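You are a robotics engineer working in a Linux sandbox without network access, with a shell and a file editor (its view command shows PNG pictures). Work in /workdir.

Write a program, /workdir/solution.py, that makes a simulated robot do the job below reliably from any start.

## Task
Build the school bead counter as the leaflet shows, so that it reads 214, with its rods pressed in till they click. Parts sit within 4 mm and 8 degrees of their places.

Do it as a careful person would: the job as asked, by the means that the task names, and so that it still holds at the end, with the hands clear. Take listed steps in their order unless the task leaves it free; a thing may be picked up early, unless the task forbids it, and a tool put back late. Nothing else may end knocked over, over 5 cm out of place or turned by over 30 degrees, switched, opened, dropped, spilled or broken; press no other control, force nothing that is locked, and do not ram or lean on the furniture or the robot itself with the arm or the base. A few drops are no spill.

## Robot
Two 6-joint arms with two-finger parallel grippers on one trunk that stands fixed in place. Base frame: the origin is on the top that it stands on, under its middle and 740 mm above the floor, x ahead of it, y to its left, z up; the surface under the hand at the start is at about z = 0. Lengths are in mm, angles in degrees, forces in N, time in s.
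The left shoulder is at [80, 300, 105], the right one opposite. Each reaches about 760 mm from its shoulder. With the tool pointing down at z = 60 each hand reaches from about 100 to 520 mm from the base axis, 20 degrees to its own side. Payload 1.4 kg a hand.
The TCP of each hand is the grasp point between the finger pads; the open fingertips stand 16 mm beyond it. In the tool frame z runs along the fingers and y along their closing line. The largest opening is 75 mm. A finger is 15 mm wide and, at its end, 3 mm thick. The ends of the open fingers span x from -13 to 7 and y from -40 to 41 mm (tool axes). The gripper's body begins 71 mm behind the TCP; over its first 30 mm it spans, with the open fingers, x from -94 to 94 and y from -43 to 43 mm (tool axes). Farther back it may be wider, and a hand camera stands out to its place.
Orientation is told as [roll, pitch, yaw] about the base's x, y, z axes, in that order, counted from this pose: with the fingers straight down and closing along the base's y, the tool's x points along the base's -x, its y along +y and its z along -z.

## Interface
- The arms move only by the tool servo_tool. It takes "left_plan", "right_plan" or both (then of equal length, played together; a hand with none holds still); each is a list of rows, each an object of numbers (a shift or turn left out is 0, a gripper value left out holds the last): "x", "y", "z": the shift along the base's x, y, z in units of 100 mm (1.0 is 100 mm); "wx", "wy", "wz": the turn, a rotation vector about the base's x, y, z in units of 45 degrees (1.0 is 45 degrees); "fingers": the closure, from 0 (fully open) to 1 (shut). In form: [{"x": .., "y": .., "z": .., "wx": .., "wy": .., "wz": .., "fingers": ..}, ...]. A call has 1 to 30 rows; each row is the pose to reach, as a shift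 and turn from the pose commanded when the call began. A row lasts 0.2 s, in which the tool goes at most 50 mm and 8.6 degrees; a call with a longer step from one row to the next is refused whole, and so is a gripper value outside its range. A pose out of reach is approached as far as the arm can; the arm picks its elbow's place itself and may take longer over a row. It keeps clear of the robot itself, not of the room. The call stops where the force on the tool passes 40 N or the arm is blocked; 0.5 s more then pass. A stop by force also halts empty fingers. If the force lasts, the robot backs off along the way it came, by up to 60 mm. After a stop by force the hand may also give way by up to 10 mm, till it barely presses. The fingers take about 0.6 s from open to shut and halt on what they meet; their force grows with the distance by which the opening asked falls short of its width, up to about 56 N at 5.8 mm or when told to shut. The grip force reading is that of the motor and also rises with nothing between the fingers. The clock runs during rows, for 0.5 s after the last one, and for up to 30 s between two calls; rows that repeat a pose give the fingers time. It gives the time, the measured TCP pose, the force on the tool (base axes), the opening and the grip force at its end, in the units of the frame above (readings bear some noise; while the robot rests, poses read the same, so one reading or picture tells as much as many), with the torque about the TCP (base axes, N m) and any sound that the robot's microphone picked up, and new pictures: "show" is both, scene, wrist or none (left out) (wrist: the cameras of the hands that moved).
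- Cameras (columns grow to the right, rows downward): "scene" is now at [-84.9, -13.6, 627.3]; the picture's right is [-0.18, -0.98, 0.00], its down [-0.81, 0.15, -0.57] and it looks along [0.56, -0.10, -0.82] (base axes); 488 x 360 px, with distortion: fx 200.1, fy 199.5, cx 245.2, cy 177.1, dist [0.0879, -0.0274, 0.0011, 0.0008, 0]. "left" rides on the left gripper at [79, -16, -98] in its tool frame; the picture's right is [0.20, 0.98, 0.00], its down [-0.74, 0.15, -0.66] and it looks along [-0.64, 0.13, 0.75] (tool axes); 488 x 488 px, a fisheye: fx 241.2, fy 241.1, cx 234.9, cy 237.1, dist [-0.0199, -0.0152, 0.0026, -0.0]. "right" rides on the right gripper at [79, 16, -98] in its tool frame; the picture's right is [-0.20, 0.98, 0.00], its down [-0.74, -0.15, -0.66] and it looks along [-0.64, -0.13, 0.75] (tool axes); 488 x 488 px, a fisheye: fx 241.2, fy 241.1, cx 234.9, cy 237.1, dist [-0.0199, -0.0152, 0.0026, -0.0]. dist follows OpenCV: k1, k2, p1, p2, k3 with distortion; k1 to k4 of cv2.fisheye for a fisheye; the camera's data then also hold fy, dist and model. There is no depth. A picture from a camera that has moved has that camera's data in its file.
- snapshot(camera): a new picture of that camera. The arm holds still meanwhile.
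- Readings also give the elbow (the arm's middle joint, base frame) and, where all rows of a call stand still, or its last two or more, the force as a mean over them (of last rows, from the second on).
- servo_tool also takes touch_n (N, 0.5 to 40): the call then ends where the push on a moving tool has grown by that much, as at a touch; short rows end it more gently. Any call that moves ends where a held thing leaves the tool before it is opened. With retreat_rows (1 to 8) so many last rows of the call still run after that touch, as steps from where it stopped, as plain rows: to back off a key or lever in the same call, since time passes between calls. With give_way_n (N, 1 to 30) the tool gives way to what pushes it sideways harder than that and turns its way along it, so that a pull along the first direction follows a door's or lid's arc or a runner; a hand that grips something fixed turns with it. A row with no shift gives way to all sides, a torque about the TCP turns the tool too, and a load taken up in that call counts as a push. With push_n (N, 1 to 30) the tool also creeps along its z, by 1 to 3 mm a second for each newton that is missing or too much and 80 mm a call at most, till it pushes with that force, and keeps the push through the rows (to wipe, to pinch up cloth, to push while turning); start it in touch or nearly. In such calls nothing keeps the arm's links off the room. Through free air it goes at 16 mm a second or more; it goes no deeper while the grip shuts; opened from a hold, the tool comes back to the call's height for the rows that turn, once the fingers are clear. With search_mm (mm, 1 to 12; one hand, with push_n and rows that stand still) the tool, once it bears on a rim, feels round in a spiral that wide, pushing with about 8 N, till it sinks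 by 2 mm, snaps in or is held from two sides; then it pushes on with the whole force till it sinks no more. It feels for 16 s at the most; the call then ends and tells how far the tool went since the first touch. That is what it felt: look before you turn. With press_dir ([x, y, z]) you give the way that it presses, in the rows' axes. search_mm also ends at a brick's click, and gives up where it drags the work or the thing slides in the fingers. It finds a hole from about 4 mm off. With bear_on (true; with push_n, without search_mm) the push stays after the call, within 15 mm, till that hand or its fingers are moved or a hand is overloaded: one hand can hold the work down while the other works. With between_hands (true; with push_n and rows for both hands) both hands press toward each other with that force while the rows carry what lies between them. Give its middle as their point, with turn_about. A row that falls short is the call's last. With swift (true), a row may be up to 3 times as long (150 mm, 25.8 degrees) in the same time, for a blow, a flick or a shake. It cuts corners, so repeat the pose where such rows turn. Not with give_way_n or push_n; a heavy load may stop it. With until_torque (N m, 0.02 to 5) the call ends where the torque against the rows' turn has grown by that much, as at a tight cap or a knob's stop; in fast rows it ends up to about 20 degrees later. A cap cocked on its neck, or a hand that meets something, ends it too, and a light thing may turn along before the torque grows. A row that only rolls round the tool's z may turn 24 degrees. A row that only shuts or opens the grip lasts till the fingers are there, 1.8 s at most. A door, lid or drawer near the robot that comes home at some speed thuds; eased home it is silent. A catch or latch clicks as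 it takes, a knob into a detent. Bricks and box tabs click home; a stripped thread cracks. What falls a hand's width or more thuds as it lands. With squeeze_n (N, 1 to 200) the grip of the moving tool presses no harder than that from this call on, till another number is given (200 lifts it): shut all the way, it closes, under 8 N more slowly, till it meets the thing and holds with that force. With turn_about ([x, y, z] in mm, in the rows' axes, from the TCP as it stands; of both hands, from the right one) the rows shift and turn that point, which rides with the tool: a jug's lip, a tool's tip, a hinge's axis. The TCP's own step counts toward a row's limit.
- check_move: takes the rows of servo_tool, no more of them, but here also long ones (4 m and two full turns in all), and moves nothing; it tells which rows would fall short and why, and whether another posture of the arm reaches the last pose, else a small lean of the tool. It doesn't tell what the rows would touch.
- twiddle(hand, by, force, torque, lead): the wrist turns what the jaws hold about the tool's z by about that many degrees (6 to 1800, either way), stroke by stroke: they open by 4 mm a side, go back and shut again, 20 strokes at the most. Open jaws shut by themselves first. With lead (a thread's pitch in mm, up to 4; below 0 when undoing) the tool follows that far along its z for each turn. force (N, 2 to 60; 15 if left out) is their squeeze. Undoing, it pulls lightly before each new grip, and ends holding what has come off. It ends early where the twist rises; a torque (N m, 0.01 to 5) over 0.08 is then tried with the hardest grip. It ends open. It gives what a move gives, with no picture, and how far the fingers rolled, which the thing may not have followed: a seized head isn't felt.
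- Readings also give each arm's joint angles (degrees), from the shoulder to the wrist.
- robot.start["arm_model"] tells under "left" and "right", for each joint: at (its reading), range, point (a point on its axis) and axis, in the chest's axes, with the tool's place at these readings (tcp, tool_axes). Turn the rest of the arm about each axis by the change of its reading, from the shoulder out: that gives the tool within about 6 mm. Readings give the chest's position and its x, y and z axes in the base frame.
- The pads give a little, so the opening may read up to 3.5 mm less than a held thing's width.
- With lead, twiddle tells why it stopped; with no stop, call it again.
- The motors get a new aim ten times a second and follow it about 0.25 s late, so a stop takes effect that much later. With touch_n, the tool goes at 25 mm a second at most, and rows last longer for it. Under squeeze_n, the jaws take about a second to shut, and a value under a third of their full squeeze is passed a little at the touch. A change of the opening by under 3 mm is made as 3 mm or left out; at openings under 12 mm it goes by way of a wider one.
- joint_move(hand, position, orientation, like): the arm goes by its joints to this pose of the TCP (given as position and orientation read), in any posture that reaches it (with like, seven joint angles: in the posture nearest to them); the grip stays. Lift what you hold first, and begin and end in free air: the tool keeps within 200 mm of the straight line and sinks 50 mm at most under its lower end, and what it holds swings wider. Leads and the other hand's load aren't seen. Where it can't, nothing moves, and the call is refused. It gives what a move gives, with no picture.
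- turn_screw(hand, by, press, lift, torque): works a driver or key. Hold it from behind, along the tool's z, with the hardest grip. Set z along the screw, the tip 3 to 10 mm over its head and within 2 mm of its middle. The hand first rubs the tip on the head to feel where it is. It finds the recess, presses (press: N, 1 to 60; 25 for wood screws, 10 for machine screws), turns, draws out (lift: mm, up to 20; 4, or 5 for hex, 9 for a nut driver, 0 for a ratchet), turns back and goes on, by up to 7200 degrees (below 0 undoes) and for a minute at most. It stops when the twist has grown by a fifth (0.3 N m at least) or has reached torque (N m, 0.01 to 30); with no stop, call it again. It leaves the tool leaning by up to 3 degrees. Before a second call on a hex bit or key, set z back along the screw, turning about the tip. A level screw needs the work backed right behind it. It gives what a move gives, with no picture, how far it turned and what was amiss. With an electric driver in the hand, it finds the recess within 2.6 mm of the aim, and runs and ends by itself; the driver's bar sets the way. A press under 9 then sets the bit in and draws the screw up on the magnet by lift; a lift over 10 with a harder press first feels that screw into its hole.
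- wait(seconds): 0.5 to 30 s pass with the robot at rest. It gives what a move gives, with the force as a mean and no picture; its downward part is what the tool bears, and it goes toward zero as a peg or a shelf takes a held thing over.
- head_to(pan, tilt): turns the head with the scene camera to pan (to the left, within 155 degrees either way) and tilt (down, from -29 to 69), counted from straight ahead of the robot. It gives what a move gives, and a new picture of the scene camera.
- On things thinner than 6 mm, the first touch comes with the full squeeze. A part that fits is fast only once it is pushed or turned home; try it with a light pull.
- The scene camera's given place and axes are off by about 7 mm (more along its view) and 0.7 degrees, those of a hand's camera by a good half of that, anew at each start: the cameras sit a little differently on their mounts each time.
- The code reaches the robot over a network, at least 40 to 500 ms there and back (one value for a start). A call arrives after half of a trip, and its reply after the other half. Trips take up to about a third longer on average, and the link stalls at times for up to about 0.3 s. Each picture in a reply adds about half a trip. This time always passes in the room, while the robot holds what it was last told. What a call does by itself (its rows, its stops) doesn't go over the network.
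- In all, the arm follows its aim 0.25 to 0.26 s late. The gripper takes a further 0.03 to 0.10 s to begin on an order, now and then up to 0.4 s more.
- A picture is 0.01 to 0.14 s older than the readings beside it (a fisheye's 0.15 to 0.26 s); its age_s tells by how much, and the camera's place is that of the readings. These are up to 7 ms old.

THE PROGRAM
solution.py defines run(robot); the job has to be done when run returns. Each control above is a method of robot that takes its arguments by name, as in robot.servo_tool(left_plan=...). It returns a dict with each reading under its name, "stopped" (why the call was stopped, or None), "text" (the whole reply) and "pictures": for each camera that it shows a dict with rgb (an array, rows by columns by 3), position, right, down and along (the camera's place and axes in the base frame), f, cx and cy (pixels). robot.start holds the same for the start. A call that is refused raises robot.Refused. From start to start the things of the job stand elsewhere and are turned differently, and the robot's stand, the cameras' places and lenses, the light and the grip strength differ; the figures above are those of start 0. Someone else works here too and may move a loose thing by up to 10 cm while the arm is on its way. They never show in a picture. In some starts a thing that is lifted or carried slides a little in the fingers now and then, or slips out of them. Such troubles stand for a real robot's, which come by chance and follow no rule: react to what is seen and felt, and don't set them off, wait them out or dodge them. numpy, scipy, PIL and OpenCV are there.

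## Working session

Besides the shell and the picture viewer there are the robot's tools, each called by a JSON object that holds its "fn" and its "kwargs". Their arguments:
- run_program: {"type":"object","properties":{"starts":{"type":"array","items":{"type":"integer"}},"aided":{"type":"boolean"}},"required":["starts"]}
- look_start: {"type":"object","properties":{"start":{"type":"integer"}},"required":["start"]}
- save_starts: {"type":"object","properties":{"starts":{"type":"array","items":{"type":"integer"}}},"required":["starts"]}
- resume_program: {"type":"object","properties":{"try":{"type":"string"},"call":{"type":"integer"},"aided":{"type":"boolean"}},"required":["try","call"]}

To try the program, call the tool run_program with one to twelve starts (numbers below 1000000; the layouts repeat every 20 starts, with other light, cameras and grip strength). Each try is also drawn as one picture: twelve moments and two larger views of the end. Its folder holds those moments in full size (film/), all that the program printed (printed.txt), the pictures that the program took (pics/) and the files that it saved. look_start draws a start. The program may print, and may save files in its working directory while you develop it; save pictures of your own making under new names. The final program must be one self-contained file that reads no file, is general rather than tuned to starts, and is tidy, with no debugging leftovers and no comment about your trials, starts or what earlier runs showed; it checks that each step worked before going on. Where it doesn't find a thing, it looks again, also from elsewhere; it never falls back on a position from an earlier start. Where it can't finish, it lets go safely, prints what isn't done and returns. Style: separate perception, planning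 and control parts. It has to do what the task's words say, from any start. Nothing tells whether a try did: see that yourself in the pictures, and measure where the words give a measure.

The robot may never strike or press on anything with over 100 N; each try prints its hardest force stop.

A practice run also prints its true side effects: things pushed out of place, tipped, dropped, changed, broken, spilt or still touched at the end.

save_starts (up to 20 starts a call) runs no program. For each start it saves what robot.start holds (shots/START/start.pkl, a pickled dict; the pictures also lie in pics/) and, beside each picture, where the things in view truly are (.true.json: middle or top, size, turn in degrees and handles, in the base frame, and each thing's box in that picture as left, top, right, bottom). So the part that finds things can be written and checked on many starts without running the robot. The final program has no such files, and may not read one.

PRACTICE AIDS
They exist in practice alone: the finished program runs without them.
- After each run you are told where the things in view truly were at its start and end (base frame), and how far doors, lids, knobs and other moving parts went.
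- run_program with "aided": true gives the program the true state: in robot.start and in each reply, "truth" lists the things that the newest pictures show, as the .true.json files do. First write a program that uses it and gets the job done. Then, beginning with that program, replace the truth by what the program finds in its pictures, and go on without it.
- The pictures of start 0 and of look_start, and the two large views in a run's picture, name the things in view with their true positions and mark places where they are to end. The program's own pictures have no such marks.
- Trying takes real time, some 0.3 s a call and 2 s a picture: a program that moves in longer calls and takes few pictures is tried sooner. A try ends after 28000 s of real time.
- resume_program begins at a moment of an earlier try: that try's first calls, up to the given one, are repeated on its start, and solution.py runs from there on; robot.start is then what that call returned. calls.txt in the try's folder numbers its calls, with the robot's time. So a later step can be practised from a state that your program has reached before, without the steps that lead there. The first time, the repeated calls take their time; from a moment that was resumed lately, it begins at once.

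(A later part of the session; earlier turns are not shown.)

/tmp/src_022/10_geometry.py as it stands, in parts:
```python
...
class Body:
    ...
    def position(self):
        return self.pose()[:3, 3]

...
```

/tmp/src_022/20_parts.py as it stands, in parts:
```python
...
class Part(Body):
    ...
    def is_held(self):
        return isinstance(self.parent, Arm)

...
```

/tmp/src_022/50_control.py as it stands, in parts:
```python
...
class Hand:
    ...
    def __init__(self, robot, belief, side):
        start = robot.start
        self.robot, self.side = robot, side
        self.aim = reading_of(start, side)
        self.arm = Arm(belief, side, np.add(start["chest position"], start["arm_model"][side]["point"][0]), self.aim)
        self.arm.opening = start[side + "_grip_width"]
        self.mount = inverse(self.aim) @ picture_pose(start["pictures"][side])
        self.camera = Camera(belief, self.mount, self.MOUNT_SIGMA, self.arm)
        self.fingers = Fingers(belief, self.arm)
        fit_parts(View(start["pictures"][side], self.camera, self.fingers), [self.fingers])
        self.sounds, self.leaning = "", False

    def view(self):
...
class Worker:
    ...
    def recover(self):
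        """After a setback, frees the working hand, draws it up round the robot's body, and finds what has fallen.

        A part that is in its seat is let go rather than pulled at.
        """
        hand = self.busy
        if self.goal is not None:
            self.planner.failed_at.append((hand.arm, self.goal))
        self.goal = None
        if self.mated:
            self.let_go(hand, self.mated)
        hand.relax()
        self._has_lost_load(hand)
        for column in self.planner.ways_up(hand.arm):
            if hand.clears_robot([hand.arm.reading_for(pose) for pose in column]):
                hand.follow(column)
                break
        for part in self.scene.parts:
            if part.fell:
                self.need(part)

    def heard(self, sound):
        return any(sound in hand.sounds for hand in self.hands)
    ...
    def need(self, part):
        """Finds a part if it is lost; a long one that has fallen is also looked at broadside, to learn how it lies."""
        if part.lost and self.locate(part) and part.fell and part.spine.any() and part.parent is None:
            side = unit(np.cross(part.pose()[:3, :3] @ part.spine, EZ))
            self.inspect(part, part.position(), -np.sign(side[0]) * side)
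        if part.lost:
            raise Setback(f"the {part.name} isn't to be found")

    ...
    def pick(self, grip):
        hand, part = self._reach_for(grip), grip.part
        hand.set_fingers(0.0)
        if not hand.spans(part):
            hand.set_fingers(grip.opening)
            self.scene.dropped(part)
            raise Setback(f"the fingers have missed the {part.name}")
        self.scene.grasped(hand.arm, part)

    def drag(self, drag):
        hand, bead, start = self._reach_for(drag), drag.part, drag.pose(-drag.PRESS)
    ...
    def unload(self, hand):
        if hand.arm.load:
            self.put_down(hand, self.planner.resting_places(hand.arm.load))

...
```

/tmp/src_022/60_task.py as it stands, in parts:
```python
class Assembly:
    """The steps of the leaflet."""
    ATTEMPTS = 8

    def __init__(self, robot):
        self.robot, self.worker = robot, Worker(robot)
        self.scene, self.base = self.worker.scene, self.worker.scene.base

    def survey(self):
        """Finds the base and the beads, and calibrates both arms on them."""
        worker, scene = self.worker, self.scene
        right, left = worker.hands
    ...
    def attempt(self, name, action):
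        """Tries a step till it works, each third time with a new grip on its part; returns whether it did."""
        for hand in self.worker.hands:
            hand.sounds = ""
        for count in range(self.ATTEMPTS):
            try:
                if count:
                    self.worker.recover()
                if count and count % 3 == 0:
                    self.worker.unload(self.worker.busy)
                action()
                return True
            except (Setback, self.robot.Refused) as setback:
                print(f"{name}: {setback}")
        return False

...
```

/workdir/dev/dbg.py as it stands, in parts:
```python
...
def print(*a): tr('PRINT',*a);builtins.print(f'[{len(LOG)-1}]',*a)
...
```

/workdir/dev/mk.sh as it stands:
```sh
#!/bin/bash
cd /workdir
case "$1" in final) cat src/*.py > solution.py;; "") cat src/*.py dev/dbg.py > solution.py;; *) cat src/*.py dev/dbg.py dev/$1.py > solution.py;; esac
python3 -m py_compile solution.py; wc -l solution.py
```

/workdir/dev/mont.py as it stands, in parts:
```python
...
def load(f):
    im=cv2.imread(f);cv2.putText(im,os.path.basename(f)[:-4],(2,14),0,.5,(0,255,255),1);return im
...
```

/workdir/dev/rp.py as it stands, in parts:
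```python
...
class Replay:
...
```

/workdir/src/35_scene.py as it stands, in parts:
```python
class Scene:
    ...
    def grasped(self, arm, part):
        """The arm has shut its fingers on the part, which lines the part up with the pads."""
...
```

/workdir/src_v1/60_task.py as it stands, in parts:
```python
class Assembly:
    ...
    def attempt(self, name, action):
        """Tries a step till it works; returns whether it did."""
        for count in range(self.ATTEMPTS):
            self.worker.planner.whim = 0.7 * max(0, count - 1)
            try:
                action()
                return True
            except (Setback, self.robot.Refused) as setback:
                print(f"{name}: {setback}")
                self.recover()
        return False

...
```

```bash
cd /workdir; grep -n "^class Arm" -A62 src/20_parts.py; cat > /tmp/t6.py <<'E'
import sys;sys.path.insert(0,'/workdir/dev')
from rp import *
for run in sys.argv[1:]:
    rp=Replay(run)
    for name,i,args,r in rp:
        if name=='grasped': break
    a=rp.H['left'].arm;b=rp.sc.belief
    T=rp.L[0][2]['truth'];T=T.get('things',T) if isinstance(T,dict) else T
    E=[]
    for p in rp.sc.beads:
        c=min([np.array(t['centre'],float) for t in T if t['name']==p.name],key=lambda c:np.linalg.norm(c-p.position()))
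        if not p.lost: E.append((c[1],(p.position()-c)[:2]))
    print(run,'shift',b.mean[a.shift],'off',b.mean[a.offset][0],'err',max(E,key=lambda e:e[0]))
E
python3 /tmp/t6.py $(ls runs | grep -E '^(026)_') 2>&1 | cut -c1-200
```

```text
026_start129 shift [-2.3 -2.8  0.2] off -0.07223541560704512 err (np.float64(277.0), array([12.8, -1.6]))
026_start130 shift [-1.4 -0.7  0.8] off -0.2313417314971228 err (np.float64(185.0), array([ 0.5, -0.8]))
026_start131 shift [5.8 3.8 1.2] off 0.10926046325860297 err (np.float64(231.0), array([1.6, 2.8]))
026_start133 shift [ 2.9 -0.9  0.7] off 0.7394601199684443 err (np.float64(184.0), array([-5.3,  1.5]))
026_start134 shift [-5.8  0.1  0.2] off 0.3667301333558479 err (np.float64(176.0), array([-0.1,  0.7]))
026_start136 shift [ 5.4  0.5 -0.8] off -0.07921854674838967 err (np.float64(287.0), array([ 5. , -0.6]))
026_start139 shift [-12.6  -3.9  -0.7] off -0.057180497921979906 err (np.float64(283.0), array([-4.4, -5.8]))
026_start140 shift [5.  6.5 1.3] off 0.40622519931029877 err (np.float64(182.0), array([-3.8,  4.3]))
026_start141 shift [-7.1 -3.1  2.7] off -0.13717268576216374 err (np.float64(232.0), array([ 4.3, -2.3]))
026_start142 shift [ 5.4 -0.9 -0.2] off -0.3195379003577333 err (np.float64(276.0), array([ 0.1, -3.2]))
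026_start143 shift [ 7.2  1.7 -0.8] off -0.14807338328485545 err (np.float64(332.0), array([11. ,  0.4]))
026_start146 shift [-4.9  4.8 -0.3] off 0.2978095026733916 err (np.float64(237.0), array([-12.3,   2.4]))
```

```bash
cd /workdir; awk -F'[][ ]' '$2>=312 && $2<=345' runs/026_start139/trace.txt | cut -c1-220; echo; awk -F'[][ ]' '$2>=130 && $2<=160' runs/026_start133/trace.txt | cut -c1-220; echo;  awk -F'[][ ]' '$2>=308 && $2<=345' runs/026_start142/trace.txt | cut -c1-220; for r in runs/026_*; do echo $r $(grep -c MISSED $r/trace.txt) $(grep -c unsettled $r/trace.txt) $(grep -c "leant on" $r/trace.txt); done
```

```text
[313 424s] look bt99 G53 | G [164.2 279.    6.5] e[-3.8 -4.  -0.5]
[317 428s] push 2.0 rest [-0.1  0.1  4.9] F [ 1.9 -1.4  5.6] w 0.0
[318 429s] push 2.0 rest [-12.1   2.5   4.6] F [-1.9 -0.5  3.6] w 0.0
[319 431s] push 2.0 rest [-13.9   3.1   4.2] F [-1.4 -0.1  2.8] w 0.0
[320 432s] push 2.0 rest [-11.3   3.3   4.3] F [ 0.  -1.1  3.5] w 0.0
[323 436s] look bt99 G!6 G71 | G [202.2 296.4   6.5] e[-0.8 -4.6 -0.5]
[325 442s] chosen Grip r [202. 288.  18.] L40 d14 m25 73.8 [10.0] rejected 0
[325 442s] PICK green bead r [202. 288.  18.] L40 d14 m25 o 50
[329 452s] look bt99 G96 | G [198.4 298.9   6.5] e[-4.6 -2.1 -0.5]
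[333 455s] lag 11.8 1.4 [ 0.2  3.6 11.3] F [-0.2 -0.1 -0.4]
[333 455s] PRINT threading a green bead: the right hand doesn't get to its place
[336 459s] lag 9.0 1.4 [ 0.5  0.6 -9. ] F [1.4 3.7 0.7]
[338 459s] chosen Grip r [196. 290.  18.] L40 d-2 m26 67.5 [10.0] rejected 1
[338 459s] PICK green bead r [196. 290.  18.] L40 d-2 m26 o 50
[342 465s] look bt99 G85 | G [198.5 298.7   6.5] e[-4.5 -2.3 -0.5]
[345 467s] look bt99 G73 | G [198.2 298.7   6.5] e[-4.8 -2.3 -0.5]

[131 199s] push 0 rest [-0.2 -0.2  2.1] F [1.3 0.4 0. ] w 32.2
[131 199s] entered [ -0.3   0.1 -13. ]
[132 201s] push 0 rest [0.2 0.1 0.3] F [ 0.5  0.2 -0.2] w 32.2
[136 205s] look B97/r83/r89/r93/R99 bt99 rt91/H99 RL98 Y94 G99 G99 | R [ 237.1 -242.2   36.4] e[-1.9  1.8 -0.6] seat [-0.3  0.1 -0.1 -0.  -0.   0. ]
[136 205s] == threading a red bead
[137 205s] chosen Grip r [191. 180.  19.] L25 d0 m46 82.3 [10.0] rejected 0
[137 205s] PICK red bead r [191. 180.  19.] L25 d0 m46 o 50
[140 213s] look bt99 R83 Y65 G95 G76 | R [192.4 186.5   6.5] e[-8.6  4.5 -0.5]
[142 215s] look bt99 R81 Y60 G99 G95 | R [192.6 186.5   6.5] e[-8.4  4.5 -0.5]
[149 221s] PRINT threading a red bead: the right hand doesn't get to its place
[153 225s] chosen Grip r [195. 183.  19.] L20 d46 m27 81.8 [10.0] rejected 0
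[153 225s] PICK red bead r [195. 183.  19.] L20 d46 m27 o 50
[156 231s] look bt99 R92 G84 G83 | R [192.5 186.6   6.5] e[-8.5  4.6 -0.5]
[159 234s] look bt99 R98 G87 G75 | R [192.  186.3   6.5] e[-9.   4.3 -0.5]

[309 544s] lookout r [ 189. -296.  216.] L27 d0 m6 at [ 238.1 -293.1   13. ]
[310 544s] look B99/r87/R99/R99/Y99 rt77/H99 RL99 | RL [ 239.6 -291.6   13. ] e[-1.4 -1.6  0. ]
[311 544s] chosen Grip r [ 240. -271.   26.] L20 d81 m33 70.5 [10.0] rejected 0
[311 544s] PICK rail r [ 240. -271.   26.] L20 d81 m33 o 50
[315 555s] look B94/r96/R62/R99 rt93/H99 RL96 | RL [ 239.1 -291.1   13. ] e[-1.9 -1.1  0. ]
[317 558s] look B97/R86/R99 rt97/H99 RL!42 RL98 | RL [ 237.7 -291.2   13. ] e[-3.3 -1.2  0. ]
[320 562s] grasped 25.1 [22.2 -0.   4. ] [-19.6   0.  -53.9]
[321 562s] chosen Stance r [176. -28. 180.] L20 d66 m11 18.8 None rejected 0
[322 564s] HEARD None STOP stopped in row 5 (right hand): the held thing left the tool; the commanded pose is now the measured one
[322 564s] TEXT ['stopped in row 5 (right hand): the held thing left the tool; the commanded pose is now the measured one']
[322 564s] PRINT setting the rail on: the right arm was stopped: stopped in row 5 (right hand): the held thing left the tool; the commanded pose is now the measured one
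[326 568s] overview [('B', [189.0, -41.0]), ('bt', [263.0, 198.0]), ('rt', [271.0, -290.0])]
[327 575s] lookout r [ 233. -284.  216.] L20 d15 m5 at [ 235.1 -284.1   13. ]
[328 575s] look B96/r79/r94/R99/R99/Y79/G99 rt67/H99 RL!30 RL92 RL80 RL99 RL!30 RL!30 RL!30 RL!29 RL!22 RL!27 RL!26 RL!25 RL!29 RL!23 RL!30 RL!25 RL!18 RL!24 RL!23 RL92 | RL [ 239.6 -284.3   13. ] e[-1.4 -1.3  0. ] tilt 
[329 581s] lookout r [ 240. -285.  216.] L34 d-15 m16 at [ 239.6 -284.3   13. ]
[330 581s] look rt90/H99 RL99 | RL [ 239.5 -284.2   13. ] e[-1.5 -1.2  0. ] tilt 0 roll 0 lost False true ([241.0, -283.0, 13.0], 0, [4.0, 22.0])
[331 581s] chosen Grip r [ 239. -305.   26.] L20 d-89 m22 70.0 [10.0] rejected 0
[331 581s] PICK rail r [ 239. -305.   26.] L20 d-89 m22 o 50
[334 590s] look rt99/H99 RL98 | RL [ 239.6 -284.3   13. ] e[-1.4 -1.3  0. ] tilt 0 roll 0 lost False true ([241.0, -283.0, 13.0], 0, [4.0, 22.0])
[336 593s] look rt99/H99 RL99 | RL [ 239.8 -284.2   13. ] e[-1.2 -1.2  0. ] tilt 0 roll 0 lost False true ([241.0, -283.0, 13.0], 0, [4.0, 22.0])
[338 596s] grasped 25.1 [23.7  0.   4.8] [-19.5  -0.  -53.9]
[339 596s] chosen Stance r [175. -26. 181.] L20 d65 m10 18.5 None rejected 0
[343 610s] look RL*99 B99/r99/Y79/G99 bt97 | B [189.3 -40.4  15. ] e[-1.7 -1.4  0. ] | RL [190.7 -44.  192.8] e[-0.3 -1.  -0.2] held [-0.8  0.1  0.3 -0.  -0.2 -0. ]
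[345 612s] look RL*96 B95/r99/Y52/G99 bt97 | B [189.3 -40.6  15. ] e[-1.7 -1.6  0. ] | RL [188.8 -41.1 186. ] e[-0.2 -1.1  0. ] held [-0.8  0.1  0.3  0.  -0.1 -0. ]
runs/026_start129 1 1 0
runs/026_start130 0 2 0
runs/026_start131 0 0 0
runs/026_start133 3 1 0
runs/026_start134 0 0 0
runs/026_start136 13 4 0
runs/026_start139 0 3 0
runs/026_start140 0 0 0
runs/026_start141 0 1 0
runs/026_start142 0 0 0
runs/026_start143 0 1 0
runs/026_start146 1 0 0
```

```bash
cd /workdir; cat > /tmp/t5.py <<'E'
import pickle,sys,numpy as np
L=pickle.load(open('/workdir/runs/'+sys.argv[1]+'/log.pkl','rb'))
s=sys.argv[4] if len(sys.argv)>4 else 'right'
for i in range(int(sys.argv[2]),int(sys.argv[3])+1):
    n,a,r=L[i]
    if n!='servo_tool': print(i,n);continue
    row=a[s+'_plan'][-1]
    print(i,len(a[s+'_plan']),[round(row[k]*m,1) for k,m in zip(('x','y','z','wx','wy','wz'),(100,100,100,45,45,45))],r[s+'_position'],r[s+'_orientation'],'F',r[s+'_contact_force'],'J',r[s+'_joint angles'])
E
python3 /tmp/t5.py 026_start139 327 336; python3 /tmp/t5.py 026_start133 139 151
```

```text
327 9 [-232.9, 209.5, -19.4, 6.5, -4.7, 34.6] [198.7, 297.8, 222.2] [-4.3, -56.6, 92.9] F [0.6, 1.9, 0.5] J [74.7, 45.6, 0.0, 34.4, 44.0, 79.1, -10.1]
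328 8 [-1.0, 5.3, -135.9, -12.5, 2.8, 0.5] [198.3, 301.6, 80.5] [0.9, -43.2, 89.6] F [1.2, 2.3, 1.3] J [74.9, 56.0, 0.0, 40.0, 42.0, 79.1, -10.9]
329 snapshot
330 3 [-4.5, 4.2, -28.1, 0.8, -0.1, -0.4] [196.5, 307.2, 60.4] [0.5, -44.8, 89.6] F [-0.2, -0.2, -0.7] J [75.2, 54.8, 0.0, 47.6, 33.8, 79.4, -10.4]
331 1 [-2.8, -1.4, -8.1, -0.8, 0.2, -0.0] [194.9, 306.9, 55.6] [0.6, -44.5, 89.8] F [-1.1, -0.8, -0.9] J [75.4, 54.9, 0.0, 48.5, 33.1, 79.4, -10.4]
332 1 [-1.2, -1.2, -3.2, -0.0, 0.0, 0.0] [192.5, 303.7, 46.2] [0.8, -43.7, 89.6] F [-0.4, 0.5, -0.3] J [75.5, 54.7, 0.0, 50.5, 32.1, 79.5, -10.3]
333 1 [1.2, 2.1, 6.2, -0.0, 0.0, -0.0] [194.3, 309.1, 64.2] [0.3, -45.1, 90.0] F [-0.2, -0.1, -0.4] J [75.5, 54.8, 0.0, 47.1, 34.0, 79.4, -10.3]
334 3 [3.0, 4.1, 17.2, 0.0, 0.0, 0.0] [195.7, 312.0, 77.4] [0.4, -44.9, 89.9] F [-0.7, -1.6, 0.1] J [75.4, 57.2, 0.0, 39.3, 39.6, 79.4, -10.4]
335 check_move
336 10 [-1.0, -3.9, 146.5, 13.6, -3.2, 0.0] [196.6, 308.8, 215.0] [-4.9, -57.1, 93.5] F [1.4, 3.7, 0.7] J [75.3, 48.3, 0.0, 31.6, 43.5, 79.6, -10.0]
139 8 [0.4, 1.3, -136.5, -6.6, 1.5, 0.6] [200.7, 178.3, 64.4] [-1.8, -23.3, 74.4] F [-1.2, -0.3, -0.2] J [74.2, 40.5, 0.0, 64.0, 52.2, 91.7, -0.2]
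140 snapshot
141 3 [2.5, 1.6, -25.0, 1.4, -0.2, -0.4] [204.2, 179.4, 41.0] [-1.5, -25.0, 74.0] F [0.7, 4.2, 0.9] J [73.7, 39.7, 0.0, 71.1, 44.2, 91.4, -0.2]
142 snapshot
143 2 [1.0, 0.2, -18.9, -0.0, 0.0, -0.0] [204.8, 179.1, 25.7] [-1.5, -25.5, 73.9] F [-1.3, -0.9, -0.4] J [73.6, 39.8, 0.0, 74.5, 40.2, 91.4, -0.2]
144 1 [0.3, 0.3, -4.7, -1.0, 0.3, -0.3] [204.8, 179.0, 23.1] [-1.5, -24.8, 73.8] F [-0.8, -3.1, 1.6] J [73.7, 40.5, 0.0, 73.7, 41.0, 91.5, -0.1]
145 1 [0.3, 0.4, -2.1, 0.0, -0.0, -0.0] [205.0, 179.2, 23.2] [-1.5, -24.7, 73.7] F [-1.9, -2.0, 2.5] J [73.6, 40.7, 0.0, 73.5, 41.1, 91.4, -0.1]
146 1 [0.1, 0.2, -2.2, 0.0, -0.0, -0.0] [204.7, 179.3, 23.1] [-1.5, -24.7, 73.7] F [-1.6, -2.4, 4.0] J [73.7, 40.7, 0.0, 73.5, 41.1, 91.4, -0.1]
147 1 [0.2, 0.2, -2.1, 0.0, -0.0, -0.0] [204.8, 179.2, 22.9] [-1.4, -24.7, 73.7] F [-1.1, -2.6, 3.7] J [73.7, 40.7, 0.0, 73.5, 41.1, 91.4, 0.0]
148 1 [0.3, 0.2, -1.9, 0.0, -0.0, -0.0] [205.0, 179.3, 22.8] [-1.4, -24.6, 73.7] F [-1.4, -3.4, 4.1] J [73.6, 40.8, 0.0, 73.4, 41.2, 91.4, -0.1]
149 1 [0.1, 0.0, -1.8, 0.0, -0.0, -0.0] [205.0, 179.3, 22.8] [-1.4, -24.6, 73.7] F [-0.7, -3.3, 5.6] J [73.6, 40.8, 0.0, 73.4, 41.2, 91.4, 0.0]
150 3 [-1.2, -1.7, 16.5, 0.0, 0.0, 0.0] [204.7, 179.8, 27.3] [-1.4, -24.6, 73.7] F [-0.4, -0.7, 0.3] J [73.7, 40.7, 0.0, 72.4, 42.3, 91.4, 0.0]
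151 check_move
```

```bash
cd /workdir; python3 - <<'E'
import sys; sys.path.insert(0,'dev'); from ed import *
sub(C,'''        self.sounds, self.leaning = "", False
''','''        self.sounds, self.leaning, self.setbacks = "", False, 0
''')
sub(C,'''        A part that is in its seat is let go rather than pulled at.
        """''','''        A part that is in its seat is let go rather than pulled at. One that has had two setbacks since it was
        gripped may sit badly in the fingers, and is put down to be gripped anew.
        """''')
sub(C,'''            if part.fell:
                self.need(part)

    def heard''','''            if part.fell and not part.is_held():
                self.need(part)
        hand.setbacks += 1
        if hand.setbacks % 2 == 0:
            self.unload(hand)

    def heard''')
sub(C,'''        self.scene.grasped(hand.arm, part)
''','''        self.scene.grasped(hand.arm, part)
        hand.setbacks = 0
''')
sub(T,'''    ATTEMPTS = 8
''','''    ATTEMPTS = 12
''')
sub(T,'''        """Tries a step till it works, each third time with a new grip on its part; returns whether it did."""''','''        """Tries a step till it works; returns whether it did."""''')
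sub(T,'''                if count and count % 3 == 0:
                    self.worker.unload(self.worker.busy)
''','')
sub(C,'''            if part.fell and not part.is_held():
''','''            if part.fell:
''')
E
sed -n '/def recover/,/def heard/p' src/50_control.py; sed -n '/def attempt/,/^def run/p' src/60_task.py
```

```text
    def recover(self):
        """After a setback, frees the working hand, draws it up round the robot's body, and finds what has fallen.

        A part that is in its seat is let go rather than pulled at. One that has had two setbacks since it was
        gripped may sit badly in the fingers, and is put down to be gripped anew.
        """
        hand = self.busy
        if self.goal is not None:
            self.planner.failed_at.append((hand.arm, self.goal))
        self.goal = None
        if self.mated:
            self.let_go(hand, self.mated)
        hand.relax()
        self._has_lost_load(hand)
        for column in self.planner.ways_up(hand.arm):
            if hand.clears_robot([hand.arm.reading_for(pose) for pose in column]):
                hand.follow(column)
                break
        for part in self.scene.parts:
            if part.fell:
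                self.need(part)
        hand.setbacks += 1
        if hand.setbacks % 2 == 0:
            self.unload(hand)

    def heard(self, sound):
    def attempt(self, name, action):
        """Tries a step till it works; returns whether it did."""
        for hand in self.worker.hands:
            hand.sounds = ""
        for count in range(self.ATTEMPTS):
            try:
                if count:
                    self.worker.recover()
                action()
                return True
            except (Setback, self.robot.Refused) as setback:
                print(f"{name}: {setback}")
        return False

    def clear_hands(self):
        """Puts down what is still held, and parks both hands."""
        worker = self.worker
        if worker.mated:
            worker.let_go(worker.busy, worker.mated)
        worker.busy.relax()
        for hand in sorted(worker.hands, key=lambda hand: hand is not worker.busy):
            worker.unload(hand)
            worker.park(hand)


def run(robot):
```

```bash
cd /workdir; dev/mk.sh
```

```text
2744 solution.py
```

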